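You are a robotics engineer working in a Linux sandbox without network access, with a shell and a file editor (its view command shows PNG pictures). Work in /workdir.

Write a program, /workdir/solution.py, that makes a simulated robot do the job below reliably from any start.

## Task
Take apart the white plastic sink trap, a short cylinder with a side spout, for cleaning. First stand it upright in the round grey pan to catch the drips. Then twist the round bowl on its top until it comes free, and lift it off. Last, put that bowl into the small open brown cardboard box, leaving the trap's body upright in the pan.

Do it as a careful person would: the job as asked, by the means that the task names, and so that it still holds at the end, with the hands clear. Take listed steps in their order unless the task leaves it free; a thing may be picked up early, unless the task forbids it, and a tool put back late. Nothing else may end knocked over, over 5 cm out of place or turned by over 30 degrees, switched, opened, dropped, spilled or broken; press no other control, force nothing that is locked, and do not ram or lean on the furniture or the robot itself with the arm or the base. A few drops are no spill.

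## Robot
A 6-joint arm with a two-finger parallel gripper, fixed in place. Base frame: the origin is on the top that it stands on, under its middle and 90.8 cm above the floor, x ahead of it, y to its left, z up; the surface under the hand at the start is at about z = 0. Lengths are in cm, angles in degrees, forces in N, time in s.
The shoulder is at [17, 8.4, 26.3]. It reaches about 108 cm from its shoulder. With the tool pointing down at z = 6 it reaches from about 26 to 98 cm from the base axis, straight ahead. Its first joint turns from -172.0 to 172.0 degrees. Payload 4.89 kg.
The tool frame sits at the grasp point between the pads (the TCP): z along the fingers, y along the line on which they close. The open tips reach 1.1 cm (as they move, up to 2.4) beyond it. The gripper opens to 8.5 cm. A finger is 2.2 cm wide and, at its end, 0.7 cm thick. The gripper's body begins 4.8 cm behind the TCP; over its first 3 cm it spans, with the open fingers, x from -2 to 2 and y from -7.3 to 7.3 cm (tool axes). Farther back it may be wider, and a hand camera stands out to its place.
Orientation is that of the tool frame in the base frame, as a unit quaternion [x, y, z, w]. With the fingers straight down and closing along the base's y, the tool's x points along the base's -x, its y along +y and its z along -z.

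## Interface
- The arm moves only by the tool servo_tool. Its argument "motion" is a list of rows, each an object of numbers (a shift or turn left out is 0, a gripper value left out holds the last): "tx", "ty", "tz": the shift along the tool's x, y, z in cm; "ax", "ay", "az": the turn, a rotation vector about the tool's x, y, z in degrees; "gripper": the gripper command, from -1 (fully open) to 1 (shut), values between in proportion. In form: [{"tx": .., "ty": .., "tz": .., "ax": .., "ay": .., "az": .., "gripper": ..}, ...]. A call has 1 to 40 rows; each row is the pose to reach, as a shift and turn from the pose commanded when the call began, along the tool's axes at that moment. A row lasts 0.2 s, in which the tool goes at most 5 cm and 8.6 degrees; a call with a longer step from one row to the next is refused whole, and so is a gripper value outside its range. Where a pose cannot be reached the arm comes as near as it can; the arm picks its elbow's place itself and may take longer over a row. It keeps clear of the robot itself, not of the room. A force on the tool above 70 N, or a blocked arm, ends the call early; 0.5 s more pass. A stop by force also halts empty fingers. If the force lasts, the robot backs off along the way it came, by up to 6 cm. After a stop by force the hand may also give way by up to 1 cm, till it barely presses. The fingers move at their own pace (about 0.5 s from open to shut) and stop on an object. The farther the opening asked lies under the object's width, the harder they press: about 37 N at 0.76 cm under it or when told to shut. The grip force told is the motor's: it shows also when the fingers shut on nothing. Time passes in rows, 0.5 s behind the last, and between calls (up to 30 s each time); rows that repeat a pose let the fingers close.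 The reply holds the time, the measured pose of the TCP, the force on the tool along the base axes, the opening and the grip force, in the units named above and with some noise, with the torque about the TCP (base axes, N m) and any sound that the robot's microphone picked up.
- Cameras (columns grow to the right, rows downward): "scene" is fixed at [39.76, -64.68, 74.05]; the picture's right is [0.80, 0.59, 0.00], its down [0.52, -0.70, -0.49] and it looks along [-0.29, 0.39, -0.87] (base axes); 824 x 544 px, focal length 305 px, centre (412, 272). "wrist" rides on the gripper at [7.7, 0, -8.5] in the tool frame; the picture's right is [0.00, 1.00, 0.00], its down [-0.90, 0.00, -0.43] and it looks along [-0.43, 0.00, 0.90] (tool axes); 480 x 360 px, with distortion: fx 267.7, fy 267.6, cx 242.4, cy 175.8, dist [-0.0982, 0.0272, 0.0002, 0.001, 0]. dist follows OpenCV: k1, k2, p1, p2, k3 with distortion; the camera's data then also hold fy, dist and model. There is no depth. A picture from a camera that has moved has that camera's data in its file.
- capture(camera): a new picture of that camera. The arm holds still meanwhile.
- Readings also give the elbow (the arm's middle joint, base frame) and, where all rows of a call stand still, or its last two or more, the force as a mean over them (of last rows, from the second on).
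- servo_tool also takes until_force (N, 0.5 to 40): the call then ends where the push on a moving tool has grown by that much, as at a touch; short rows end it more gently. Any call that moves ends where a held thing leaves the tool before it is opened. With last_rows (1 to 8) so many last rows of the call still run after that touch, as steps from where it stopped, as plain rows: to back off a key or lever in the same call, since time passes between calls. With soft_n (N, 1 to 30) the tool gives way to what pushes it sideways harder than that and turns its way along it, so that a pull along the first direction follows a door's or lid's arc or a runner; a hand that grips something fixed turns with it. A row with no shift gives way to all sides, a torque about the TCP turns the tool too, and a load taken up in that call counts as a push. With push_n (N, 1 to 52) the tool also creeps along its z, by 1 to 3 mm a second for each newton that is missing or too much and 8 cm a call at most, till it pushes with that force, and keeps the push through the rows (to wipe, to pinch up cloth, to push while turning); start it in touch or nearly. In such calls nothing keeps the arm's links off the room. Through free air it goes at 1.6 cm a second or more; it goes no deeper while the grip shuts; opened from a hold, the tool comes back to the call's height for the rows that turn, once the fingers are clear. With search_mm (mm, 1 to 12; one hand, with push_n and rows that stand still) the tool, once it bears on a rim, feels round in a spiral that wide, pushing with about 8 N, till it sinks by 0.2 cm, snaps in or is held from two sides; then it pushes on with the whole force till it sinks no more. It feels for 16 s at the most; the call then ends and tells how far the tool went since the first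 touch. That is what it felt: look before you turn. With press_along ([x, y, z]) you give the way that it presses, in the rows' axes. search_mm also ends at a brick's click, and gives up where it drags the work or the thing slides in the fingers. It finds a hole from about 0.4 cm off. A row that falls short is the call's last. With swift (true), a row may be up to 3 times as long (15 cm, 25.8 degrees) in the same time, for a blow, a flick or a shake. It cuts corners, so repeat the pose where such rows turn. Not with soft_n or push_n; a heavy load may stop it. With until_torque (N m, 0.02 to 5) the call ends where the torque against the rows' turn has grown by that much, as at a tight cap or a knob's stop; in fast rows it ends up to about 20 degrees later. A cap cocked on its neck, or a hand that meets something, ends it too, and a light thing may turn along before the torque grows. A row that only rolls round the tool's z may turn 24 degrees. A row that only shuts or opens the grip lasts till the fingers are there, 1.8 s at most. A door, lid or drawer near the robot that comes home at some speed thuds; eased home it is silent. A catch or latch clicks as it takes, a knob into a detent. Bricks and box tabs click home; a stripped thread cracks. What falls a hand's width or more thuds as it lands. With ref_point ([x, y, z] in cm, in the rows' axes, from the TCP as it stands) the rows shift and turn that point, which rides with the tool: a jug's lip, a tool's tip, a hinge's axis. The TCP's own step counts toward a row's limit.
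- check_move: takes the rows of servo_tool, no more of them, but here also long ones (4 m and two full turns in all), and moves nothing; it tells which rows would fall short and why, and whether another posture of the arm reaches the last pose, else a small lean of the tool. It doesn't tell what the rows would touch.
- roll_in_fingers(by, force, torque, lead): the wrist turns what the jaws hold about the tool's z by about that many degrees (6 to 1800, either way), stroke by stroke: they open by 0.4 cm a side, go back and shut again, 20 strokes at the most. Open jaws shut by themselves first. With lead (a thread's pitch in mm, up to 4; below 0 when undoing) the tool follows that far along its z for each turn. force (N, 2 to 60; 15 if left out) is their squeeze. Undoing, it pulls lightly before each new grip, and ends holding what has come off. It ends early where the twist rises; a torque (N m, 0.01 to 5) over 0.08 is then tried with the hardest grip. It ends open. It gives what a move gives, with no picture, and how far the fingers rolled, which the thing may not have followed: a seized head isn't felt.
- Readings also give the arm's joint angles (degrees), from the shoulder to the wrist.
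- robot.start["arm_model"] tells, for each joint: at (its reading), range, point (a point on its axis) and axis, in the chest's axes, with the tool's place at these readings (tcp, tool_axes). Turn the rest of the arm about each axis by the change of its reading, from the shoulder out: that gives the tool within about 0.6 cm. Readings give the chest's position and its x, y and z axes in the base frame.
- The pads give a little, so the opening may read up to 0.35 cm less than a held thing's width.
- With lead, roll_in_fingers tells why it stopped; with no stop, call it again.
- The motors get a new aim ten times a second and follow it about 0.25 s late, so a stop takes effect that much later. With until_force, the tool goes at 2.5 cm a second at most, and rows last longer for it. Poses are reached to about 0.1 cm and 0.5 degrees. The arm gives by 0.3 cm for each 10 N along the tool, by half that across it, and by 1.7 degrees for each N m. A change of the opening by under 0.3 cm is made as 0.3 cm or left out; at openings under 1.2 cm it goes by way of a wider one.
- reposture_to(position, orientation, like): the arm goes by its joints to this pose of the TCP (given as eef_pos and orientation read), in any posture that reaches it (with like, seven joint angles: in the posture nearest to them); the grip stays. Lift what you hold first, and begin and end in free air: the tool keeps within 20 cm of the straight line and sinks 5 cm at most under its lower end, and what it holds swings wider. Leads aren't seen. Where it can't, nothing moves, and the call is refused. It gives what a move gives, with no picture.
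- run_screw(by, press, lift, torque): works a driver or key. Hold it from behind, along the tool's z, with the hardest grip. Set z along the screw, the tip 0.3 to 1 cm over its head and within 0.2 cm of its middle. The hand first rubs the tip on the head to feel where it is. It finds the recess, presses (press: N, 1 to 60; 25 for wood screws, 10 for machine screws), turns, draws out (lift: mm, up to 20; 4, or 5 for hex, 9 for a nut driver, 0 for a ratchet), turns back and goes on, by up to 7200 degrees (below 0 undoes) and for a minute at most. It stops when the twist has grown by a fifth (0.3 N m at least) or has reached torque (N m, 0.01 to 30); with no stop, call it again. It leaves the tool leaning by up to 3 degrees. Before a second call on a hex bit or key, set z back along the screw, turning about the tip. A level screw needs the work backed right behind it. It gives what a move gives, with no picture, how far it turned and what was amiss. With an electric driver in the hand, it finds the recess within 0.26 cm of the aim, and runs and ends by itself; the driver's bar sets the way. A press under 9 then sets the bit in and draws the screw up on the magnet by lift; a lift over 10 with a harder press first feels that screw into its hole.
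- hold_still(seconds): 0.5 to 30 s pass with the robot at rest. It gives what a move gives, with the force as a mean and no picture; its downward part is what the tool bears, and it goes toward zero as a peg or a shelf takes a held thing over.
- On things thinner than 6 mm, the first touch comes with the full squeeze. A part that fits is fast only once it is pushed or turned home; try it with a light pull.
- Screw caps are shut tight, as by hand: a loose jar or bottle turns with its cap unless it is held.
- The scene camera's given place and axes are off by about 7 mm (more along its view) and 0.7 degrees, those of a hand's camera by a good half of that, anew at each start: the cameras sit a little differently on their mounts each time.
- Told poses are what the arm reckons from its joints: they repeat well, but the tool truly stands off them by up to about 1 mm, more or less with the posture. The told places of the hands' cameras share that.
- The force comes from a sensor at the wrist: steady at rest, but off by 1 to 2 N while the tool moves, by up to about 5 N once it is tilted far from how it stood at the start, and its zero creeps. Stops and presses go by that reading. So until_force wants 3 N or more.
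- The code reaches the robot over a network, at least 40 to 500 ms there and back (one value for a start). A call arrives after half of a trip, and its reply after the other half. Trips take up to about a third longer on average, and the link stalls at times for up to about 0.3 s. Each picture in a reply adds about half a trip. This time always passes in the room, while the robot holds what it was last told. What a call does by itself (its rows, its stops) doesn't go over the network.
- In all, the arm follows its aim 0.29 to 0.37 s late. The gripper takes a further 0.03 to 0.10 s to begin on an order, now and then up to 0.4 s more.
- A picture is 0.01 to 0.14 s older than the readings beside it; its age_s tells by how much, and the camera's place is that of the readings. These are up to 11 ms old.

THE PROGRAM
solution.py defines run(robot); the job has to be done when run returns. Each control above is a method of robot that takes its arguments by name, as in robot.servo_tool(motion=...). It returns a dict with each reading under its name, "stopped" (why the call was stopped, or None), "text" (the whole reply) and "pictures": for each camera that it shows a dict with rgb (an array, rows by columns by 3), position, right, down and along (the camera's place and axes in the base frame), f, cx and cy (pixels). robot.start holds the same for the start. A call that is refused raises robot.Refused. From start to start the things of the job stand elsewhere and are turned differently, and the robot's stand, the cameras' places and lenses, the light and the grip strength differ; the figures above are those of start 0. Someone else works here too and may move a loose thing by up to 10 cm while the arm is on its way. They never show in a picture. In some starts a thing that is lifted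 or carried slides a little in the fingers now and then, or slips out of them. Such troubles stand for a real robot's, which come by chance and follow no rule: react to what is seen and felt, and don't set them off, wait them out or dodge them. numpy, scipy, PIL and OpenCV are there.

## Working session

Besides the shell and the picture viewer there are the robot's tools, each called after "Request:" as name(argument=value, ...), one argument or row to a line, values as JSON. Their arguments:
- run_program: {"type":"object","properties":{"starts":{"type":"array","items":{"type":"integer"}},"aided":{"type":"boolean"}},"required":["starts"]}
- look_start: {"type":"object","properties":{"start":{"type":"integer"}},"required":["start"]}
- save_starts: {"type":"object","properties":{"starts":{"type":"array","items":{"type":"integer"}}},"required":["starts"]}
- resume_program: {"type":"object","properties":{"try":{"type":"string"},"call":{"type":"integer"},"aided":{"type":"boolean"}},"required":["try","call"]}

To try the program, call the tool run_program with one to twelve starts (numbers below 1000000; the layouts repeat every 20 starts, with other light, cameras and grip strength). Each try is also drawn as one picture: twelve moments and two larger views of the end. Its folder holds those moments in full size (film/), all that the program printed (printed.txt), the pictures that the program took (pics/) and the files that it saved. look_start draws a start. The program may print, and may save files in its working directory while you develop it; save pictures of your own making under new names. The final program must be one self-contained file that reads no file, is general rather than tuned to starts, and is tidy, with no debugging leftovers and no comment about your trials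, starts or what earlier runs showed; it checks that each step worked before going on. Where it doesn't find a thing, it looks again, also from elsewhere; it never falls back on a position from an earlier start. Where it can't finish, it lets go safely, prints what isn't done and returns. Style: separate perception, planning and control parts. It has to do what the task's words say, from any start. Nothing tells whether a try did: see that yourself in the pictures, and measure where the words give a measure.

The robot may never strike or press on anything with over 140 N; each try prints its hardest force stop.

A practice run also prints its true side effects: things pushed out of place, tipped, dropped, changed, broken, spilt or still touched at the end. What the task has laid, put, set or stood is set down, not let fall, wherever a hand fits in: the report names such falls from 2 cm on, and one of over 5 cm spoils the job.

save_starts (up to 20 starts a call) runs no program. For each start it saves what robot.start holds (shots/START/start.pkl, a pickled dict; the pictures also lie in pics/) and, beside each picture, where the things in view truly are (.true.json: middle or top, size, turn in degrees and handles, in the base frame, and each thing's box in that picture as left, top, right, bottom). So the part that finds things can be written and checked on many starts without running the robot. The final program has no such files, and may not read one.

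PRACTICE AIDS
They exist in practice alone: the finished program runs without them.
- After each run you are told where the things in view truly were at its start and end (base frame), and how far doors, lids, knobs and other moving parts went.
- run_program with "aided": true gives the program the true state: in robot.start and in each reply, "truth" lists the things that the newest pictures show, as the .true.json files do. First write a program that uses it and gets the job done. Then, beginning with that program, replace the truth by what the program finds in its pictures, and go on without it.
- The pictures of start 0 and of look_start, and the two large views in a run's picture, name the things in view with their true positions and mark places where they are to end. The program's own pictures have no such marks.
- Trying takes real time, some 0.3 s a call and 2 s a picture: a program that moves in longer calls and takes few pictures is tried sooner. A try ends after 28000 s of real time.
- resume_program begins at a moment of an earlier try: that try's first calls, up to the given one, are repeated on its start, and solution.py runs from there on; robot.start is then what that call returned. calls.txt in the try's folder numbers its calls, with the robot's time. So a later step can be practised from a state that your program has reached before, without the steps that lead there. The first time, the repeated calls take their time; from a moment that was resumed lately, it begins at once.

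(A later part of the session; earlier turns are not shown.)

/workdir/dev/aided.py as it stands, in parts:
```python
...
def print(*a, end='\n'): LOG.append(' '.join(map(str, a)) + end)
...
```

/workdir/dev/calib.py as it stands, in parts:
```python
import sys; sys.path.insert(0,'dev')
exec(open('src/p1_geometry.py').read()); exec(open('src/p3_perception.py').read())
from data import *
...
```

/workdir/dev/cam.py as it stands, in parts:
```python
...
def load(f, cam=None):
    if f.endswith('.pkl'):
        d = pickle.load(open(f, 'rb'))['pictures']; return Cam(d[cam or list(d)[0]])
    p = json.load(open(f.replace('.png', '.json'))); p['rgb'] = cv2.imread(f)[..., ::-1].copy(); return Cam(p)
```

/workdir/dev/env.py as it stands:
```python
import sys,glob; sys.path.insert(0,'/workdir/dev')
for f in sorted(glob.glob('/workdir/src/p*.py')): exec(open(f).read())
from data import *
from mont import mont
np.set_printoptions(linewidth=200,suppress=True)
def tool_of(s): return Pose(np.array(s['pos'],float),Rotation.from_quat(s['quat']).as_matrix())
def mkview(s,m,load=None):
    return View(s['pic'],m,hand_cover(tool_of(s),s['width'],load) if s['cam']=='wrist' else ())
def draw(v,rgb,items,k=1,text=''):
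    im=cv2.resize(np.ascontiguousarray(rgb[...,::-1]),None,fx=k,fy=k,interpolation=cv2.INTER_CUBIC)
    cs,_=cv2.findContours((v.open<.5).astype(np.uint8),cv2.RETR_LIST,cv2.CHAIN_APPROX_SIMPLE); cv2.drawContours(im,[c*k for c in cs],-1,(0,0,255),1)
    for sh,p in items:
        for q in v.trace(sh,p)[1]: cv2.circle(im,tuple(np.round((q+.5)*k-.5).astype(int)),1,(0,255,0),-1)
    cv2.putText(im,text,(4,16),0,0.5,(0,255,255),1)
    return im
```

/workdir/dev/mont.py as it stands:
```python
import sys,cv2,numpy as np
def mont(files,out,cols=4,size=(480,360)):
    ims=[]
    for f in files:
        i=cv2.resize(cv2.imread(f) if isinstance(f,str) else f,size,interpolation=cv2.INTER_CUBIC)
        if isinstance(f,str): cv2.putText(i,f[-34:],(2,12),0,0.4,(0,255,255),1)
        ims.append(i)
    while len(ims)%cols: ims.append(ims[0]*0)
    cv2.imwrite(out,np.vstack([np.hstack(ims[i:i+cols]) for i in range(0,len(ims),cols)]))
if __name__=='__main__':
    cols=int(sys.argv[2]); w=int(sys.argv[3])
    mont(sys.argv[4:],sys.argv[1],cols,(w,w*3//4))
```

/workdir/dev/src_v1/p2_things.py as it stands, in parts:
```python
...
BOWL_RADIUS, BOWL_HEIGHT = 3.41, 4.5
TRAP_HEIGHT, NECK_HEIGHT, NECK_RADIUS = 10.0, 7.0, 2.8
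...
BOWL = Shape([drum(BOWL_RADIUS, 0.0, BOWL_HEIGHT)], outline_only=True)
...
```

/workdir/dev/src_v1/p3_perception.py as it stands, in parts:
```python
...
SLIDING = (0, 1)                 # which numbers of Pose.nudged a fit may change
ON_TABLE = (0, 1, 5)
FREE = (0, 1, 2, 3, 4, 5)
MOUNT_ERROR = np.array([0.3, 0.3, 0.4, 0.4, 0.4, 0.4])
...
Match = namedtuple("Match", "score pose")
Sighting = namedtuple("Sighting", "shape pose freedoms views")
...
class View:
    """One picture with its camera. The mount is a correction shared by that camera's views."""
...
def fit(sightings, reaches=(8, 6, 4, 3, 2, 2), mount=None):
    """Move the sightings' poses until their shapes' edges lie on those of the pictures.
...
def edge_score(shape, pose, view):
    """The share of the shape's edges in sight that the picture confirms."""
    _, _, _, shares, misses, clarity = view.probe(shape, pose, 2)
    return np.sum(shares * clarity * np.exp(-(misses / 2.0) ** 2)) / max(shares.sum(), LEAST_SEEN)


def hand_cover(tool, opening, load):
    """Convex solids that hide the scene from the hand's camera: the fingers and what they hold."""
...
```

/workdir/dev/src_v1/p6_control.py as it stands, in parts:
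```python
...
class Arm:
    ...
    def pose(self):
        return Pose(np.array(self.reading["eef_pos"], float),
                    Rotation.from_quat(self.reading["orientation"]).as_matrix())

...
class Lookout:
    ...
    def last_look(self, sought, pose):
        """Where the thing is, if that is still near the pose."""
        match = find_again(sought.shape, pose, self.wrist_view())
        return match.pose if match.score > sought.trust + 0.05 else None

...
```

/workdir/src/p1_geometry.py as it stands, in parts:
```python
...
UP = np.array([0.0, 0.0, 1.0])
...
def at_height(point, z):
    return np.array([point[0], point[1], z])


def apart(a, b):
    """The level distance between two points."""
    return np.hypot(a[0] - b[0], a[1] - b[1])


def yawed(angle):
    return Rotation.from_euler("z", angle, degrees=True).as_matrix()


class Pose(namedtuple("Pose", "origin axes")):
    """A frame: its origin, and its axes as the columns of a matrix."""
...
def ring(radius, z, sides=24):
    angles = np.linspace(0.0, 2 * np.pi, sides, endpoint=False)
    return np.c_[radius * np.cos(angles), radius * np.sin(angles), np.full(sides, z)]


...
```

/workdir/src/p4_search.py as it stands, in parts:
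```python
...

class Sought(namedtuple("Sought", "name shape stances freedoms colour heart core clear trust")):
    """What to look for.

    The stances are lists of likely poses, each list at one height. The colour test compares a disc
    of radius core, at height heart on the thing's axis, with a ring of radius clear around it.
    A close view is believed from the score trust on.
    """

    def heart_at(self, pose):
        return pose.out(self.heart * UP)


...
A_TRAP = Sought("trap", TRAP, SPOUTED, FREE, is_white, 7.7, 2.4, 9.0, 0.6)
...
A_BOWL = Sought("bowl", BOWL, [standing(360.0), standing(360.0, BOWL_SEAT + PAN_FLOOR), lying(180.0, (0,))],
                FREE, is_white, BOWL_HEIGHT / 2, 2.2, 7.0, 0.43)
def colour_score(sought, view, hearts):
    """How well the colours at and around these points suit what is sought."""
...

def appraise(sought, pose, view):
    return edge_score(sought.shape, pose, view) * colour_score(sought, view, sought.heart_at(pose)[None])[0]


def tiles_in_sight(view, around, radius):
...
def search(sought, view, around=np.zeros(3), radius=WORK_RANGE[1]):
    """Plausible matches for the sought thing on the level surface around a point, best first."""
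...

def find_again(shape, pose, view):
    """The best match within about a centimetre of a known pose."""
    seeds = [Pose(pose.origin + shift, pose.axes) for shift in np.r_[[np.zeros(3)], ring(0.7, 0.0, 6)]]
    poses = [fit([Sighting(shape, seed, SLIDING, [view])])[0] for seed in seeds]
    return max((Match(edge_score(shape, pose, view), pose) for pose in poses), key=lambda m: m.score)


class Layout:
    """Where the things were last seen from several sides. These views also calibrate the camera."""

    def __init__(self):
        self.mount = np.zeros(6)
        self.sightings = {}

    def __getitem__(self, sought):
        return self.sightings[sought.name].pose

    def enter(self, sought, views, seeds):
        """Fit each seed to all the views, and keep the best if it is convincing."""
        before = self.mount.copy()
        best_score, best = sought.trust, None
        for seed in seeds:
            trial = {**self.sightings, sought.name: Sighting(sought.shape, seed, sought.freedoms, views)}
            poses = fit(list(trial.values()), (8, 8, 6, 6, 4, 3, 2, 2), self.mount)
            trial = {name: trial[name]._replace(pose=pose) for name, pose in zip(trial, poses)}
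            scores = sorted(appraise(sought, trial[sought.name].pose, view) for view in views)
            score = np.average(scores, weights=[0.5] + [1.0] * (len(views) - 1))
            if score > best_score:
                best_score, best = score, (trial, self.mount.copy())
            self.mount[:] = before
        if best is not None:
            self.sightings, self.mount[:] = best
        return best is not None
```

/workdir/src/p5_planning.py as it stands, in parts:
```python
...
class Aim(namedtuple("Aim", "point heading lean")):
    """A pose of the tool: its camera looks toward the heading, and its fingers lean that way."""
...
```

```bash
cd /workdir && OMP_NUM_THREADS=1 python dev/summ.py 017; grep -v "twist \|^   pic" runs/017_start0/log.txt | cut -c1-210 | sed -n '14,100p'
```

```text
017_start0 g36.6 box59 pan81 tra92 tra79 tra81 tra89 pan76 tra89 pan70 bow52 boxX box39 bow44 boxX box47 bow44 bow44 bow44 boxX boxX box41 bow45 bow45 bow44 boxX boxX boxX boxX ; last 88 90 19 74 55 82 83 48 35 40 46 42 45 ; tw |P50 47 34 12 9 |P14 7 8 8 7 |P14 7 11 10 ; z 3.73 7.41 7.74 4.54
      67 stand_trap Mishap('the load slipped out of the fingers') A(60.62,-50.75,14.76 h-44 l-0)
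      319 box_bowl Mishap('the bowl is not clearly in the box') A(52.54,-22.18,22.01 h-84 l0)
      353 box_bowl Mishap('the fingers did not close on the thing') A(71.61,-37.98,4.26 h-15 l-13)
      426 box_bowl Mishap('the fingers did not close on the thing') A(71.18,-38.18,4.72 h-69 l-8)
      508 box_bowl Mishap('the bowl is not where it was seen') A(71.24,-38.16,13.40 h-80 l0)
      616 box_bowl Mishap("a place is out of the arm's reach") A(15.51,34.78,26.02 h134 l-0)
      626 box_bowl Mishap("a place is out of the arm's reach") A(14.95,33.36,23.14 h71 l0)
017_start1 g28.3 box69 pan84 tra95 tra82 tra83 tra92 tra89 pan77 bod88 pan80 ; last 88 91 74 50 81 91 57 64 ; tw |P43 46 32 14 11 |P14 7 7 6 8 |P14 7 7 5 ; z 4.08 7.53 7.71 4.61
      65 stand_trap Mishap('the load slipped out of the fingers') A(66.40,-44.17,14.79 h-82 l0)
017_start4 g24.8 box66 pan85 tra93 tra93 tra90 pan78 bod87 pan80 ; last 90 86 72 48 78 86 53 63 ; tw |P38 39 39 20 8 11 |P14 7 6 7 7 |P14 6 9 6 ; z 7.76 4.52
      68 stand_trap Mishap('the load slipped out of the fingers') A(62.61,-47.95,14.72 h-44 l0)
017_start19 g30.1 box59 pan86 tra96 tra85 tra92 pan81 bod90 pan82 ; last 90 94 92 52 80 87 55 61 ; tw |P44 49 39 19 13 |P14 11 9 10 8 |P14 10 10 11 ; z 7.69 4.59
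      83 stand_trap Mishap('the load slipped out of the fingers') A(76.96,17.41,14.89 h-0 l0)
50 search [trap [56.6, -56.5, 0.0] 14.00] -> [M0.87@(56.58,-56.48,0.00 y-45 t0) M0.61@(56.58,-56.48,0.00 y-133 t0) M0.56@(56.58,-56.48,0.00 y121 t0)]  
50 enter  -> True  trap (56.59,-56.50,-0.05 y-45 t0) [0.93 0.95 0.88] mount [ 0.26 -0.12  0.17  0.25 -0.06 -0.14]
50 survey  -> None A(57.90,-55.30,24.69 h-139 l-0) F[-0.5, -0.2, 0.0] Tz0.02 w8.53 g0.0 
55 find_again [(56.59,-56.50,-0.05 y-45 t0)] -> M0.88@(56.60,-56.51,-0.05 y-45 t0)  
62 grip [A(56.59,-56.52,7.30 h-45 l0) (56.60,-56.51,-0.05 y-45 t0) 6.82] -> None A(56.62,-56.53,7.36 h-45 l-0) F[0.3, 0.1, 0.0] Tz0.0 w6.79 g36.5 
67 stand_trap RAISED Mishap('the load slipped out of the fingers') A(60.62,-50.75,14.76 h-44 l-0) F[-0.3, -0.6, -0.4] Tz-0.01 w8.49 g0.0 None
72 search [trap [60.6, -50.7, 0.0] 14.00] -> [M0.82@(59.31,-48.89,3.41 y33 t90) M0.69@(59.34,-48.85,3.41 y34 t90) M0.64@(59.37,-48.83,3.41 y-146 t90)]  
78 search [trap [55.1, -42.5, 0.0] 14.00] -> [M0.85@(59.27,-48.94,3.41 y33 t90) M0.68@(59.47,-48.77,3.41 y36 t90) M0.59@(59.30,-48.89,3.41 y-146 t90)]  
82 search [trap [55.1, -42.5, 0.0] 14.00] -> [M0.71@(59.15,-48.90,3.41 y33 t90) M0.63@(59.23,-48.84,3.41 y34 t90) M0.57@(59.19,-48.86,3.41 y-147 t90)]  
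82 enter  -> True  trap (59.27,-48.91,3.38 y33 t90) [0.80 0.84 0.73] mount [ 0.3  -0.09  0.15  0.31 -0.1  -0.39]
96 grip [A(55.21,-42.78,3.73 h-57 l0) (59.27,-48.91,3.38 y33 t90) 6.82] -> None A(55.27,-42.82,3.74 h-57 l-0) F[-1.3, -1.4, 2.5] Tz0.02 w6.79 g37.1 
108 lower [A(54.03,-59.12,3.90 h32 l-0)] -> None A(54.10,-59.05,3.73 h32 l-0) F[-0.2, -0.3, -1.7] Tz-0.01 w6.79 g36.3 
113 search [trap [54.1, -59.0, 0.0] 14.00] -> [M0.83@(60.31,-55.11,3.41 y122 t90) M0.60@(60.26,-55.10,3.41 y-57 t90) M0.58@(60.24,-55.06,3.41 y-57 t90)]  
118 search [trap [53.8, -59.2, 0.0] 14.00] -> [M0.80@(60.27,-55.17,3.41 y122 t90) M0.72@(60.19,-55.09,3.41 y123 t90) M0.62@(60.21,-55.11,3.41 y-57 t90)]  
123 search [trap [53.8, -59.2, 0.0] 14.00] -> [M0.77@(60.26,-55.15,3.41 y122 t90) M0.71@(60.21,-55.13,3.41 y122 t90) M0.60@(60.19,-55.10,3.41 y-57 t90)]  
123 enter  -> True  trap (60.28,-55.16,3.48 y122 t91) [0.86 0.83 0.75] mount [ 0.3  -0.08  0.15  0.33 -0.14 -0.21]
135 grip [A(54.02,-59.02,3.40 h-148 l-45) (60.28,-55.16,3.48 y122 t91) 6.82] -> None A(54.04,-59.06,3.45 h-148 l-45) F[1.9, -0.3, 1.7] Tz0.13 w6.79 g36.8 
150 lower [A(55.90,-55.81,7.36 h32 l46)] -> None A(55.86,-55.86,7.41 h31 l46) F[2.1, -0.3, 1.8] Tz0.1 w6.79 g36.2 
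157 search [trap [50.4, -59.2, 0.0] 14.00] -> [M0.90@(55.75,-55.87,0.00 y-47 t0) M0.84@(55.74,-55.87,0.00 y9 t0) M0.60@(55.76,-55.88,0.00 y90 t0)]  
162 search [trap [55.7, -55.9, 0.0] 14.00] -> [M0.94@(55.77,-55.84,0.00 y-45 t0) M0.67@(55.77,-55.85,0.00 y-95 t0) M0.63@(55.77,-55.86,0.00 y12 t0)]  
166 search [trap [55.8, -55.8, 0.0] 14.00] -> [M0.86@(55.81,-55.83,0.00 y-45 t0) M0.60@(55.81,-55.83,0.00 y-140 t0) M0.56@(55.81,-55.83,0.00 y119 t0)]  
166 enter  -> True  trap (55.81,-55.85,-0.09 y-45 t0) [0.88 0.94 0.86] mount [ 0.27 -0.1   0.16  0.29 -0.07 -0.21]
172 find_again [(55.81,-55.85,-0.09 y-45 t0)] -> M0.90@(55.85,-55.89,-0.09 y-45 t0)  
178 grip [A(55.83,-55.90,7.26 h-45 l0) (55.85,-55.89,-0.09 y-45 t0) 6.82] -> None A(55.82,-55.89,7.32 h-45 l-0) F[0.1, -0.3, 2.3] Tz0.01 w6.79 g37.0 
182 find_again [(69.28,-40.96,0.00 y0 t0)] -> M0.19@(70.12,-41.31,0.00 y0 t0)  
188 search [pan [69.3, -41.0, 0.0] 14.00] -> [M0.80@(71.79,-40.06,0.00 y0 t0)]  
192 search [pan [71.8, -40.1, 0.0] 14.00] -> [M0.63@(71.92,-40.04,0.00 y0 t0)]  
195 search [pan [71.8, -40.1, 0.0] 14.00] -> [M0.88@(71.91,-39.95,0.00 y0 t0)]  
195 enter  -> True  pan (71.86,-39.99,0.00 y0 t0) [0.78 0.62 0.87] mount [ 0.3  -0.14  0.13  0.22 -0.12 -0.21]
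199 find_again [(71.86,-39.99,0.00 y0 t0)] -> M0.74@(71.84,-39.96,0.00 y0 t0)  
204 lower [A(71.21,-38.04,7.81 h-47 l-0)] -> None A(71.30,-38.09,7.74 h-47 l-0) F[-0.3, -0.4, -1.8] Tz0.0 w6.79 g36.2 
210 search [trap [71.2, -38.0, 0.0] 14.00] -> [M0.80@(71.24,-38.18,0.00 y-46 t0) M0.60@(71.22,-38.14,0.00 y-123 t0) M0.57@(71.24,-38.18,0.00 y-168 t0)]  
214 search [trap [71.2, -38.2, 0.0] 14.00] -> [M0.88@(71.36,-38.16,0.00 y-47 t0) M0.61@(71.37,-38.10,0.00 y-97 t0) M0.56@(71.38,-38.12,0.00 y-170 t0)]  
219 search [trap [71.4, -38.2, 0.0] 14.00] -> [M0.85@(71.39,-37.98,0.00 y-48 t0) M0.66@(71.34,-37.93,0.00 y25 t0) M0.61@(71.37,-37.96,0.00 y84 t0)]  
219 enter  -> True  trap (71.30,-38.05,0.32 y-47 t0) [0.84 0.90 0.93] mount [ 0.27 -0.13  0.14  0.25 -0.07 -0.19]
219 enter  -> True  pan (71.80,-39.96,0.00 y0 t0) [0.60 0.73 0.76] mount [ 0.27 -0.02  0.24  0.4  -0.11  0.05]
219 stand_trap  -> None A(69.95,-39.30,24.67 h40 l0) F[-0.2, 0.1, 0.3] Tz0.01 w8.49 g0.1 
229 find_again [(71.30,-38.03,6.10 y0 t0)] -> M0.55@(71.29,-38.09,6.10 y0 t0)  
236 grip [A(71.29,-38.09,7.95 h-202 l0) (71.29,-38.09,6.10 y0 t0) 6.82] -> None A(71.31,-38.10,8.01 h-202 l0) F[-0.5, -0.1, 2.6] Tz0.01 w6.79 g36.3 
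255 stop_pressing [] -> None A(71.29,-38.09,7.59 h128 l0) F[0.4, -0.6, 0.4] Tz0.01 w6.85 g36.9 
270 find_again [(71.29,-38.09,6.10 y0 t0)] -> M0.82@(71.17,-37.92,6.10 y0 t0)  
276 grip [A(71.17,-37.92,7.95 h-202 l0) (71.17,-37.92,6.10 y0 t0) 6.82] -> None A(71.17,-37.89,8.00 h-202 l-0) F[-0.4, -0.2, -0.1] Tz-0.01 w6.88 g36.8 
285 stop_pressing [] -> None A(71.17,-37.87,8.15 h17 l0) F[0.7, -1.4, 0.8] Tz-0.01 w6.88 g36.6 
292 find_again [(71.17,-37.87,6.10 y0 t0)] -> M0.83@(71.11,-37.94,6.10 y0 t0)  
298 grip [A(71.11,-37.94,9.50 h-80 l0) (71.11,-37.94,6.10 y0 t0) 6.82] -> None A(71.15,-37.94,9.53 h-80 l-0) F[-0.2, -0.8, 0.8] Tz0.01 w6.97 g36.7 
301 search [body [71.1, -37.9, 0.4] 3.00] -> [M0.80@(71.19,-37.98,0.40 y-33 t0) M0.79@(71.20,-37.96,0.40 y-89 t0) M0.51@(71.23,-37.97,0.40 y7 t0)]  
301 free_bowl  -> None A(71.08,-37.93,19.21 h-80 l0) F[-0.1, -0.5, -0.7] Tz-0.01 w6.97 g37.2 
304 find_again [(52.51,-22.65,0.00 y-84 t0)] -> M0.48@(52.43,-22.70,0.00 y-84 t0)  
311 lower [A(52.50,-22.24,3.44 h-84 l0)] -> None A(52.60,-22.23,4.54 h-84 l0) F[0.2, -0.9, 1.4] Tz0.0 w6.97 g37.1 
319 search [bowl [52.5, -22.2, 1.0] 3.00] -> [M0.42@(52.67,-22.57,1.00 y-1 t0) M0.41@(52.46,-24.46,4.41 y82 t90) M0.36@(53.75,-24.11,4.41 y132 t90)]  
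319 box_bowl RAISED Mishap('the bowl is not clearly in the box') A(52.54,-22.18,22.01 h-84 l0) F[-0.1, -0.9, -0.7] Tz-0.01 w8.53 g0.1 None
322 search [bowl [52.6, -22.2, 0.0] 14.00] -> [M0.52@(70.00,-34.37,6.10 y-6 t0) M0.48@(52.07,-22.75,0.00 y-10 t0) M0.48@(51.51,-24.66,3.41 y68 t90)]  
326 search [bowl [70.0, -34.4, 0.0] 14.00] -> [M0.47@(71.16,-38.38,0.00 y3 t0) M0.37@(71.37,-41.31,3.41 y62 t90) M0.36@(69.41,-39.14,3.41 y11 t90)]  
329 search [bowl [70.0, -34.4, 0.0] 14.00] -> [M0.47@(71.17,-37.76,0.00 y-6 t0) M0.39@(69.56,-38.26,3.41 y5 t90) M0.37@(74.02,-38.51,3.41 y173 t90)]  
329 enter  -> True  bowl (70.84,-37.72,0.94 y-8 t13) [0.27 0.59 0.69] mount [ 0.23 -0.05  0.24  0.35 -0.01 -0.19]
329 enter  -> False  box (52.51,-22.65,0.00 y-84 t0) [0.47 0.00 0.11] mount [ 0.23 -0.05  0.24  0.35 -0.01 -0.19]
333 search [box [52.5, -22.6, 0.0] 14.00] -> [M0.51@(53.20,-22.59,0.00 y-84 t0) M0.37@(53.52,-22.55,0.00 y96 t0)]  
337 search [box [53.2, -22.6, 0.0] 14.00] -> [M0.30@(56.36,-22.55,0.00 y-85 t0)]  
340 search [box [53.2, -22.6, 0.0] 14.00] -> [M0.27@(50.08,-23.05,0.00 y-82 t0)]  
340 enter  -> True  box (52.53,-22.65,0.00 y-84 t0) [0.54 0.30 0.34] mount [ 0.24 -0.05  0.22  0.32  0.02 -0.48]
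353 grip RAISED Mishap('the fingers did not close on the thing') A(71.61,-37.98,4.26 h-15 l-13) F[-0.4, -0.4, 0.2] Tz0.0 w5.64 g35.9 None
353 box_bowl RAISED Mishap('the fingers did not close on the thing') A(71.61,-37.98,4.26 h-15 l-13) F[-0.4, -0.4, 0.2] Tz0.0 w5.64 g35.9 None
360 search [bowl [73.6, -38.5, 0.0] 14.00] -> [M0.40@(71.99,-37.15,0.00 y4 t0) M0.31@(74.06,-37.48,3.41 y176 t90) M0.30@(71.15,-39.66,3.41 y64 t90)]  
363 search [bowl [72.0, -37.1, 0.0] 14.00] -> [M0.49@(71.29,-37.86,0.00 y6 t0) M0.34@(72.62,-40.23,3.41 y116 t90) M0.30@(69.19,-38.94,3.41 y9 t90)]  
367 search [bowl [71.3, -37.9, 0.0] 14.00] -> [M0.48@(70.45,-38.61,0.00 y7 t0) M0.40@(69.56,-40.38,3.41 y70 t90) M0.32@(68.30,-38.80,3.41 y3 t90)]  
367 enter  -> True  bowl (71.07,-37.77,1.13 y11 t5) [0.48 0.55 0.29] mount [ 0.29 -0.    0.26  0.4  -0.14  0.09]
367 enter  -> False  box (52.51,-22.64,0.00 y-84 t0) [0.00 0.00 0.00] mount [ 0.29 -0.    0.26  0.4  -0.14  0.09]
371 search [box [52.5, -22.6, 0.0] 14.00] -> [M0.29@(47.90,-23.16,0.00 y-82 t0) M0.27@(57.03,-22.20,0.00 y-84 t0)]  
375 search [box [47.9, -23.2, 0.0] 14.00] -> [M0.49@(52.49,-22.66,0.00 y-84 t0) M0.36@(52.51,-22.71,0.00 y96 t0) M0.29@(61.85,-22.24,0.00 y-90 t0)]  
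379 search [box [52.5, -22.7, 0.0] 14.00] -> [M0.41@(52.53,-22.61,0.00 y-84 t0) M0.31@(53.56,-22.62,0.00 y97 t0)]  
379 enter  -> True  box (52.48,-22.63,0.00 y-84 t0) [0.45 0.51 0.44] mount [ 0.25 -0.04  0.26  0.37 -0.07  0.03]
385 find_again [(71.07,-37.77,1.13 y11 t5)] -> M0.35@(70.70,-38.43,1.13 y11 t5)  
388 search [bowl [71.4, -37.8, 0.0] 14.00] -> [M0.47@(70.46,-38.68,0.00 y7 t0) M0.39@(69.55,-40.43,3.41 y54 t90) M0.37@(71.68,-40.66,3.41 y122 t90)]  
392 search [bowl [70.5, -38.7, 0.0] 14.00] -> [M0.49@(71.22,-37.86,0.00 y1 t0) M0.35@(69.69,-38.49,3.41 y6 t90) M0.32@(74.23,-41.46,3.41 y58 t90)]  
396 search [bowl [71.2, -37.9, 0.0] 14.00] -> [M0.42@(74.14,-37.64,3.41 y171 t90) M0.39@(69.77,-36.60,3.41 y-14 t90) M0.38@(70.12,-38.90,3.41 y40 t90)]  
396 enter  -> True  bowl (71.05,-37.73,1.02 y1 t6) [0.30 0.56 0.46] mount [ 0.24 -0.04  0.26  0.36 -0.06  0.09]
402 find_again [(71.05,-37.73,1.02 y1 t6)] -> M0.40@(70.63,-38.47,1.02 y1 t6)  
406 search [bowl [71.3, -38.0, 0.0] 14.00] -> [M0.47@(70.46,-38.63,0.00 y9 t0) M0.43@(69.63,-40.52,3.41 y72 t90) M0.32@(68.31,-38.77,3.41 y3 t90)]  
410 search [bowl [70.5, -38.6, 0.0] 14.00] -> [M0.46@(71.21,-37.82,0.00 y2 t0) M0.36@(72.79,-40.02,3.41 y122 t90) M0.33@(74.15,-41.47,3.41 y62 t90)]  
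413 search [bowl [70.5, -38.6, 0.0] 14.00] -> [M0.37@(69.61,-38.54,3.41 y42 t90) M0.36@(69.92,-36.56,3.41 y-15 t90) M0.35@(74.24,-37.73,3.41 y170 t90)]  
413 enter  -> True  bowl (70.97,-37.77,1.22 y13 t8) [0.37 0.52 0.43] mount [ 0.24 -0.06  0.24  0.32 -0.05  0.02]
426 grip RAISED Mishap('the fingers did not close on the thing') A(71.18,-38.18,4.72 h-69 l-8) F[0.0, -0.8, 3.4] Tz0.03 w5.61 g36.2 None
426 box_bowl RAISED Mishap('the fingers did not close on the thing') A(71.18,-38.18,4.72 h-69 l-8) F[0.0, -0.8, 3.4] Tz0.03 w5.61 g36.2 None
432 search [bowl [71.6, -39.4, 0.0] 14.00] -> [M0.42@(70.18,-40.91,3.41 y85 t90) M0.37@(74.03,-44.56,3.41 y54 t90) M0.31@(70.23,-39.45,0.00 y3 t0)]  
436 search [bowl [70.4, -38.7, 0.0] 14.00] -> [M0.50@(71.18,-38.10,0.00 y1 t0) M0.41@(72.60,-40.38,3.41 y119 t90) M0.31@(73.04,-42.99,3.41 y54 t90)]  
440 search [bowl [71.2, -38.1, 0.0] 14.00] -> [M0.39@(70.12,-39.18,3.41 y40 t90) M0.38@(74.11,-38.01,3.41 y170 t90) M0.38@(69.64,-38.05,3.41 y-6 t90)]  
440 enter  -> True  bowl (71.04,-37.95,1.02 y-10 t5) [0.34 0.56 0.41] mount [ 0.24 -0.03  0.26  0.38 -0.04  0.02]
```

```bash
cd /workdir && for d in runs/01[3-7]*; do echo -n "$(basename $d):"; grep -m1 "search \[bowl .* 3.00\]" $d/log.txt | grep -o "M0\.[0-9]*" | head -1 | tr '\n' ' '; grep -m1 "search \[body .* 3.00\]" $d/log.txt | grep -o "M0\.[0-9]*" | head -1 | tr '\n' ' '; done; echo; grep -n "capture" runs/017_start0/calls.txt | sed -n '28,40p' | tr '\n' ';'; ls runs/017_start0/pics/*.png | sed -n '30,42p' | xargs -n1 basename | tr '\n' ' '; cat dev/data.py
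```

```text
013_start13:M0.69 M0.85 013_start16:M0.72 M0.91 013_start18:M0.71 M0.82 013_start19:M0.76 M0.88 013_start4:M0.61 M0.83 013_start7:M0.73 M0.90 014_start100:M0.68 M0.85 014_start101:M0.73 M0.87 014_start102:M0.71 M0.96 014_start105:M0.71 M0.91 014_start106:M0.74 M0.95 014_start108:M0.69 M0.83 014_start109:M0.75 M0.89 014_start110:M0.74 M0.84 014_start111:M0.77 M0.90 014_start112:M0.69 M0.88 014_start114:M0.73 M0.88 014_start115:M0.74 M0.89 015_start203:M0.74 M0.96 015_start204:M0.64 M0.82 015_start207:M0.76 M0.88 015_start213:M0.74 M0.89 015_start216:M0.71 M0.92 015_start217:M0.77 M0.88 015_start218:M0.69 M0.80 015_start219:M0.68 M0.89 015_start220:M0.59 M0.86 015_start221:M0.74 M0.92 015_start222:M0.74 M0.93 015_start225:M0.75 M0.91 016_start0:016_start1:016_start19:016_start2:016_start4:016_start7:M0.76 M0.89 017_start0:M0.42 M0.80 017_start1:M0.72 M0.89 017_start19:M0.74 M0.84 017_start4:M0.65 M0.81 
93:93 218.9 s capture;96:96 229.4 s capture;115:115 269.7 s capture;126:126 291.9 s capture;130:130 301.2 s capture;132:132 303.9 s capture;139:139 318.9 s capture;142:142 322.1 s capture;144:144 325.9 s capture;146:146 329.6 s capture;148:148 332.9 s capture;150:150 336.9 s capture;152:152 340.5 s capture;118_wrist.png 121_wrist.png 143_wrist.png 155_wrist.png 160_wrist.png 162_wrist.png 170_wrist.png 173_wrist.png 175_wrist.png 178_wrist.png 180_wrist.png 182_wrist.png 184_wrist.png import pickle,glob,numpy as np
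def runs(pat='runs/00[789]_*'):
    for d in sorted(glob.glob(pat),key=lambda d:int(d.split('start')[1])):
        if d.endswith('007_start7'): continue
        yield int(d.split('start')[1]), pickle.load(open(d+'/shots.pkl','rb'))
def tpose(truth,name):
    T={t['name']:t for t in truth}
    u=lambda a: np.array([np.cos(np.radians(a)),np.sin(np.radians(a)),0])
    if name=='box' and 'small open carton' in T:
        t=T['small open carton']; return np.array([*t['centre'][:2],0])-0.8*u(t['yaw']+90),t['yaw']
    if name=='pan' and 'drip pan' in T:
        t=T['drip pan']; return np.array([*t['centre'][:2],0]),t['yaw']
    if name=='trap' and 'bottle trap' in T:
        t=T['bottle trap']; o=np.array([*t['centre'][:2],t['foot_top_z'][0]])-1.95*u(t['yaw'])
        if 'trap bowl' in T and np.hypot(*(o[:2]-T['trap bowl']['centre'][:2]))<0.4: o[:2]=(o[:2]+T['trap bowl']['centre'][:2])/2
        return o,t['yaw']
```

```bash
cd /workdir/runs && python ../dev/mont.py /tmp/m.png 3 480 017_start0/pics/{170,173,175}_wrist.png $(ls 015_start220/pics/*wrist.png | tail -5 | head -1) 017_start0/pics/{182,184}_wrist.png; cat 017_start0/pics/170_wrist.json | head -c 900
```

```text
{"position": [51.71, -14.48, 30.45], "right": [0.9947, 0.1027, 0.0049], "down": [0.0905, -0.8972, 0.4323], "along": [0.0489, -0.4295, -0.9018], "f": 267.7, "cx": 242.4, "cy": 175.8, "fy": 267.6, "dist": [-0.0982, 0.0272, 0.0002, 0.001, 0], "model": "radial", "age_s": 0.03}
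```

View /tmp/m.png

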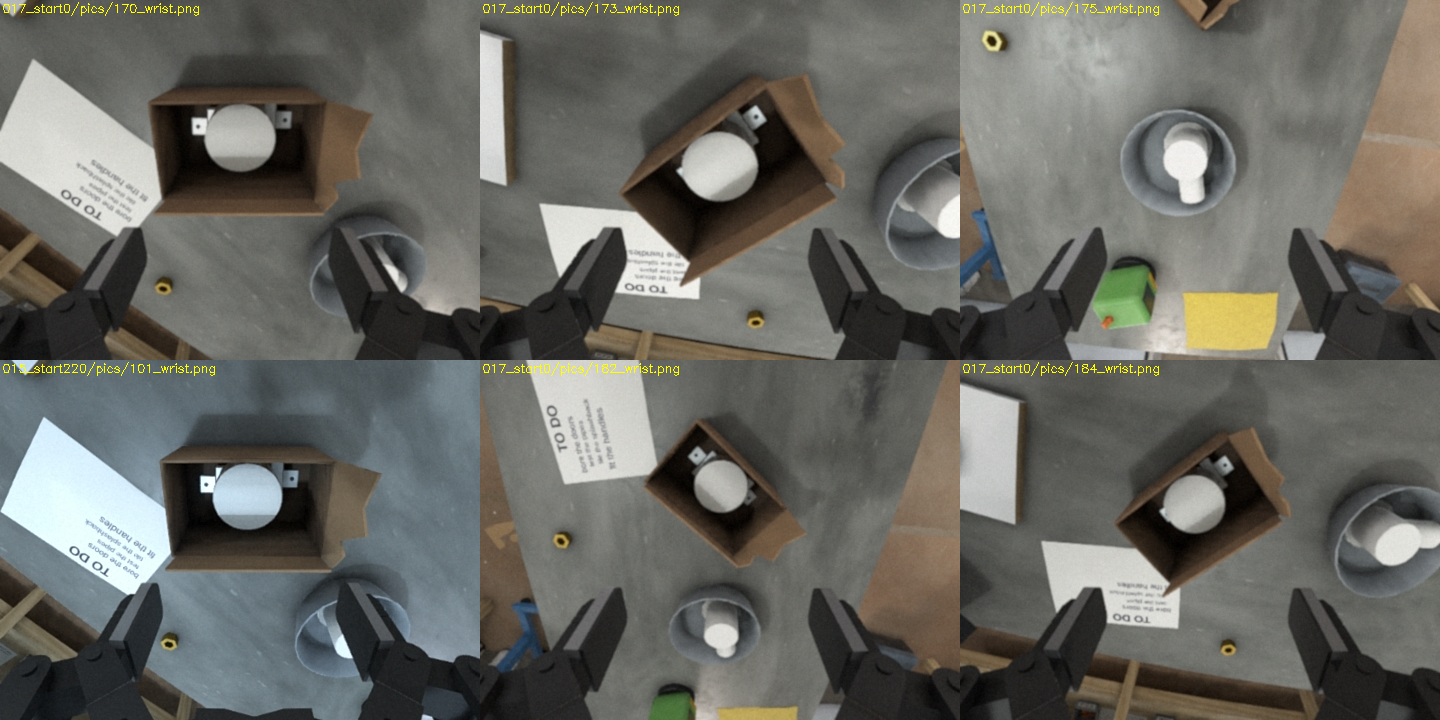

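```bash
cd /workdir && cat > dev/replay.py <<'EOF'
import sys,glob,re,json; sys.path.insert(0,'/workdir/dev')
exec(open('/workdir/dev/env.py').read())
def shots(d):
    """(line index, picture dict, tool pose, mount, following log lines) for each wrist capture of a run"""
    L=open(d+'/log.txt').read().split('\n'); P=sorted(glob.glob(d+'/pics/*_wrist.png'))[1:]
    caps=[l for l in open(d+'/calls.txt') if 'capture' in l]
    out=[]; mount=np.zeros(6); k=0
    for i,l in enumerate(L):
        m=re.search(r'mount \[(.*?)\]',l)
        if m: mount=np.array(m[1].split(),float)
        m=re.match(r'\s+pic (\d+) A\((.*?),(.*?),(.*?) h(.*?) l(.*?)\)',l)
        if m:
            x=[float(v) for v in m.groups()[1:]]; tool=Aim(np.array(x[:3]),x[3],x[4]).pose
            cam=tool.out([7.7,0,-8.5])
            while k<len(P):
                j=json.load(open(P[k][:-4]+'.json')); k+=1
                if np.linalg.norm(j['position']-cam)<1.5:
                    out.append(dict(file=P[k-1],meta=j,tool=tool,mount=mount.copy(),next=L[i+1:i+4])); break
    return out
def view_of(s,load=None,width=8.5):
    pic=dict(s['meta'],rgb=cv2.imread(s['file'])[...,::-1])
    return View(pic,s['mount'].copy(),hand_cover(s['tool'],width,load))
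def pose_in(text):
    m=re.search(r'\((-?[\d.]+),(-?[\d.]+),(-?[\d.]+) y(-?\d+) t',text); x=[float(v) for v in m.groups()]
    return Pose(np.array(x[:3]),yawed(x[3]))
EOF
cat > dev/t7.py <<'EOF'
exec(open('/workdir/dev/replay.py').read())
ims=[]
for d in sorted(glob.glob('runs/017*')+glob.glob('runs/015_start2[12]*')+glob.glob('runs/013_start4')):
    S=shots(d); line=d[5:]
    s=[s for s in S if re.search(r'find_again \[\(.*?,6.10 ',s['next'][0])][0]; v=view_of(s); p=pose_in(s['next'][0])
    line+='  twist '+' '.join(f"{find_again(BOWL,Pose(at_height(p.origin,z),p.axes),v).score:.2f}" for z in (5.5,5.7,5.9,6.1))
    if '017_start4' in d or '017_start0' in d: ims.append(draw(v,cv2.imread(s['file'])[...,::-1],[(BOWL,find_again(BOWL,p,v).pose)]))
    s=[s for s in S if re.search(r'search \[bowl .* 3.00\]',s['next'][0])][0]; v=view_of(s); p=pose_in(s['next'][0])
    line+='  box '+' '.join(f"{find_again(BOWL,Pose(at_height(p.origin,z),p.axes),v).score:.2f}" for z in (0.4,1.0,1.4,1.8))
    line+=f" colour {colour_score(A_BOWL,v,A_BOWL.heart_at(p)[None])[0]:.2f}"
    if '017_start0' in d: ims.append(draw(v,cv2.imread(s['file'])[...,::-1],[(BOWL,p)]))
    print(line)
mont(ims,'/tmp/m.png',3,(480,360))
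EOF
OMP_NUM_THREADS=1 python dev/t7.py
```

```text
013_start4  twist 0.86 0.91 0.79 0.55  box 0.63 0.61 0.59 0.59 colour 1.00
015_start213  twist 0.82 0.89 0.81 0.63  box 0.69 0.74 0.69 0.61 colour 1.00
015_start216  twist 0.80 0.88 0.80 0.61  box 0.69 0.71 0.66 0.59 colour 1.00
015_start217  twist 0.85 0.88 0.78 0.58  box 0.72 0.77 0.73 0.58 colour 1.00
015_start218  twist 0.82 0.91 0.79 0.52  box 0.68 0.70 0.66 0.55 colour 1.00
015_start219  twist 0.83 0.90 0.79 0.59  box 0.67 0.68 0.63 0.55 colour 1.00
015_start220  twist 0.85 0.91 0.80 0.59  box 0.68 0.61 0.57 0.52 colour 1.00
015_start221  twist 0.78 0.85 0.77 0.59  box 0.66 0.72 0.69 0.61 colour 1.00
015_start222  twist 0.84 0.89 0.76 0.53  box 0.70 0.75 0.71 0.63 colour 1.00
015_start225  twist 0.81 0.92 0.79 0.52  box 0.66 0.71 0.72 0.60 colour 1.00
017_start0  twist 0.84 0.91 0.78 0.55  box 0.58 0.58 0.57 0.52 colour 1.00
017_start1  twist 0.79 0.87 0.74 0.50  box 0.68 0.72 0.67 0.57 colour 1.00
017_start19  twist 0.88 0.91 0.76 0.52  box 0.71 0.74 0.66 0.55 colour 1.00
017_start4  twist 0.84 0.85 0.71 0.48  box 0.68 0.66 0.59 0.53 colour 1.00
```

View /tmp/m.png

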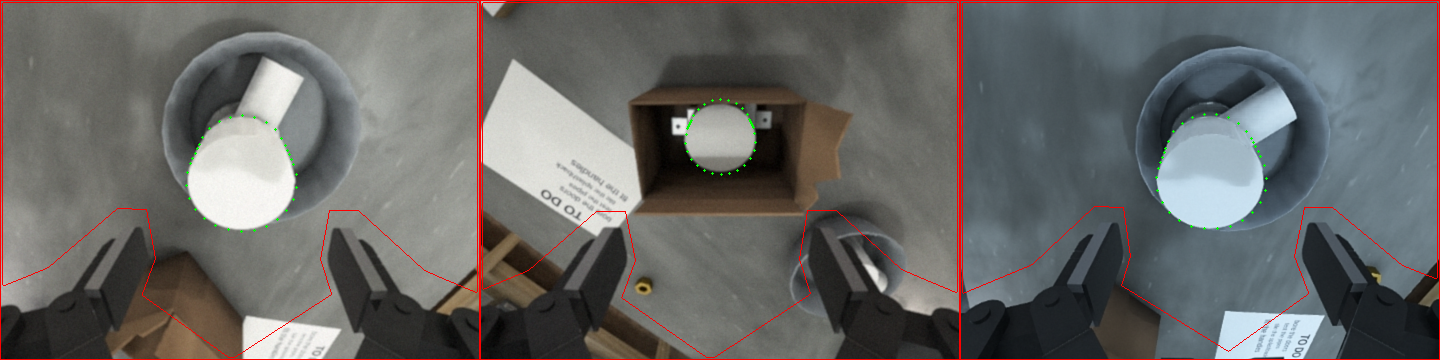

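```bash
cd /workdir && python - <<'EOF'
p='src/p4_search.py'; s=open(p).read()
a=s.index('def find_again'); b=s.index('class Layout')
s=s[:a]+'''def find_again(sought, pose, view):
    """The best match within about a centimetre of a known pose."""
    freedoms = [k for k in sought.freedoms if k in SHIFTING]
    seeds = [Pose(pose.origin + shift, pose.axes) for shift in np.r_[[np.zeros(3)], ring(0.7, 0.0, 6)]]
    poses = [fit([Sighting(sought.shape, seed, freedoms, [view])])[0] for seed in seeds]
    return max((Match(edge_score(sought.shape, found, view) * (abs(found.origin[2] - pose.origin[2]) < 1.5),
                      Pose(at_height(found.origin, pose.origin[2]), pose.axes)) for found in poses),
               key=lambda match: match.score)


'''+s[b:]
s=s.replace('''class Sought(namedtuple("Sought", "name shape stances freedoms colour heart core clear trust")):
    """What to look for.

    The stances are lists of likely poses, each list at one height. The colour test compares a disc
    of radius core, at height heart on the thing's axis, with a ring of radius clear around it.
    A close view is believed from the score trust on.
    """

    def heart_at(self, pose):
        return pose.out(self.heart * UP)
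''','''class Sought(namedtuple("Sought", "name shape stances freedoms colour heart core clear trust body",
                        defaults=[None])):
    """What to look for.

    The stances are lists of likely poses, each list at one height. The colour test compares a disc
    of radius core, at height heart on the thing's axis, with a ring of radius clear around it.
    A close view is believed from the score trust on. For the loose bowl, body tells where the
    trap's body stands, which looks much like it.
    """

    def heart_at(self, pose):
        return pose.out(self.heart * UP)

    def is_possible(self, pose):
        """The loose bowl is either high up on the body's neck, or low down and beside it."""
        if self.body is None:
            return True
        heart = self.heart_at(pose)
        if heart[2] > NECK_HEIGHT:
            return apart(heart, self.body) < 2.0
        return apart(heart, self.body) > NECK_RADIUS + BOWL_HEIGHT / 2 - 0.5
''')
s=s.replace('''def appraise(sought, pose, view):
    return edge''','''def appraise(sought, pose, view):
    if not sought.is_possible(pose):
        return 0.0
    return edge''')
open(p,'w').write(s)
p='src/p3_perception.py'; s=open(p).read()
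s=s.replace('''ON_TABLE = (0, 1, 5)
''','''SHIFTING = (0, 1, 2)
ON_TABLE = (0, 1, 5)
''')
open(p,'w').write(s)
p='src/p6_control.py'; s=open(p).read()
s=s.replace("find_again(sought.shape, pose,","find_again(sought, pose,")
open(p,'w').write(s)
EOF
cat > dev/t7.py <<'EOF'
exec(open('/workdir/dev/replay.py').read())
for d in sorted(glob.glob('runs/017*')+glob.glob('runs/015_start2[12]*')+glob.glob('runs/013_start4')):
    S=shots(d); line=d[5:]
    s=[s for s in S if 'find_again' in s['next'][0]][0]; v=view_of(s); p=pose_in(s['next'][0]); old=pose_in(s['next'][0].split('->')[1])
    m=find_again(A_TRAP,p,v); line+=f'  trap {m.score:.2f} {(m.pose.origin-old.origin)[:2].round(2)}'
    line+='  twist'
    for s in [s for s in S if re.search(r'find_again \[\(.*?,6.10 ',s['next'][0])][:3]:
        v=view_of(s); p=pose_in(s['next'][0]); old=pose_in(s['next'][0].split('->')[1]); m=find_again(A_BOWL,p,v)
        z=fit([Sighting(BOWL,m.pose,SHIFTING,[v])])[0].origin[2]
        line+=f' {m.score:.2f} z{z:.2f} d{apart(m.pose.origin,old.origin):.2f}'
    s=[s for s in S if re.search(r'search \[bowl .* 3.00\]',s['next'][0])][0]; v=view_of(s); p=pose_in(s['next'][0])
    line+='  box '+' '.join(f"{find_again(A_BOWL,Pose(at_height(p.origin,z),p.axes),v).score:.2f}" for z in (0.4,1.0,2.0))
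    print(line)
EOF
OMP_NUM_THREADS=1 python dev/t7.py
```

```text
013_start4  trap 0.94 [ 0.03 -0.03]  twist 0.92 z5.66 d0.16 0.89 z5.86 d0.14 0.94 z6.02 d0.04  box 0.63 0.64 0.63
015_start213  trap 0.93 [ 0.04 -0.06]  twist 0.89 z5.70 d0.21 0.89 z5.93 d0.09 0.82 z6.09 d0.00  box 0.74 0.74 0.73
015_start216  trap 0.91 [ 0.04 -0.06]  twist 0.88 z5.70 d0.28 0.88 z5.93 d0.10 0.82 z6.01 d0.04  box 0.71 0.71 0.71
015_start217  trap 0.93 [ 0.04 -0.06]  twist 0.89 z5.65 d0.30 0.84 z5.84 d0.17 0.84 z6.05 d0.02  box 0.77 0.77 0.77
015_start218  trap 0.91 [ 0.06 -0.03]  twist 0.91 z5.68 d0.27 0.88 z5.91 d0.09 0.80 z6.10 d0.02  box 0.70 0.70 0.70
015_start219  trap 0.90 [ 0.1  -0.02]  twist 0.90 z5.68 d0.24 0.89 z5.93 d0.11 0.84 z6.07 d0.02  box 0.71 0.71 0.71
015_start220  trap 0.93 [ 0.03 -0.01]  twist 0.91 z5.68 d0.18 0.90 z5.94 d0.09 0.81 z6.07 d0.02  box 0.68 0.68 0.66
015_start221  trap 0.93 [ 0.05 -0.05]  twist 0.85 z5.69 d0.27 0.89 z5.94 d0.08 0.90 z6.09 d0.01  box 0.72 0.72 0.72
015_start222  trap 0.92 [ 0.04 -0.06]  twist 0.89 z5.67 d0.29 0.88 z5.92 d0.10 0.86 z6.02 d0.05  box 0.72 0.72 0.75
015_start225  trap 0.94 [ 0.05 -0.05]  twist 0.92 z5.69 d0.21 0.89 z5.90 d0.11 0.90 z6.11 d0.01  box 0.75 0.75 0.75
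017_start0  trap 0.89 [ 0.03 -0.05]  twist 0.91 z5.67 d0.16 0.88 z5.95 d0.09 0.83 z6.08 d0.01  box 0.60 0.60 0.57
017_start1  trap 0.91 [ 0.02 -0.05]  twist 0.87 z5.67 d0.30 0.92 z5.91 d0.10 0.91 z6.05 d0.02  box 0.72 0.73 0.72
017_start19  trap 0.94 [ 0.06 -0.02]  twist 0.91 z5.63 d0.20 0.90 z5.89 d0.11 0.87 z6.04 d0.02  box 0.75 0.75 0.75
017_start4  trap 0.93 [ 0.04 -0.02]  twist 0.87 z5.63 d0.35 0.91 z5.86 d0.13 0.88 z5.99 d0.05  box 0.68 0.69 0.69
```

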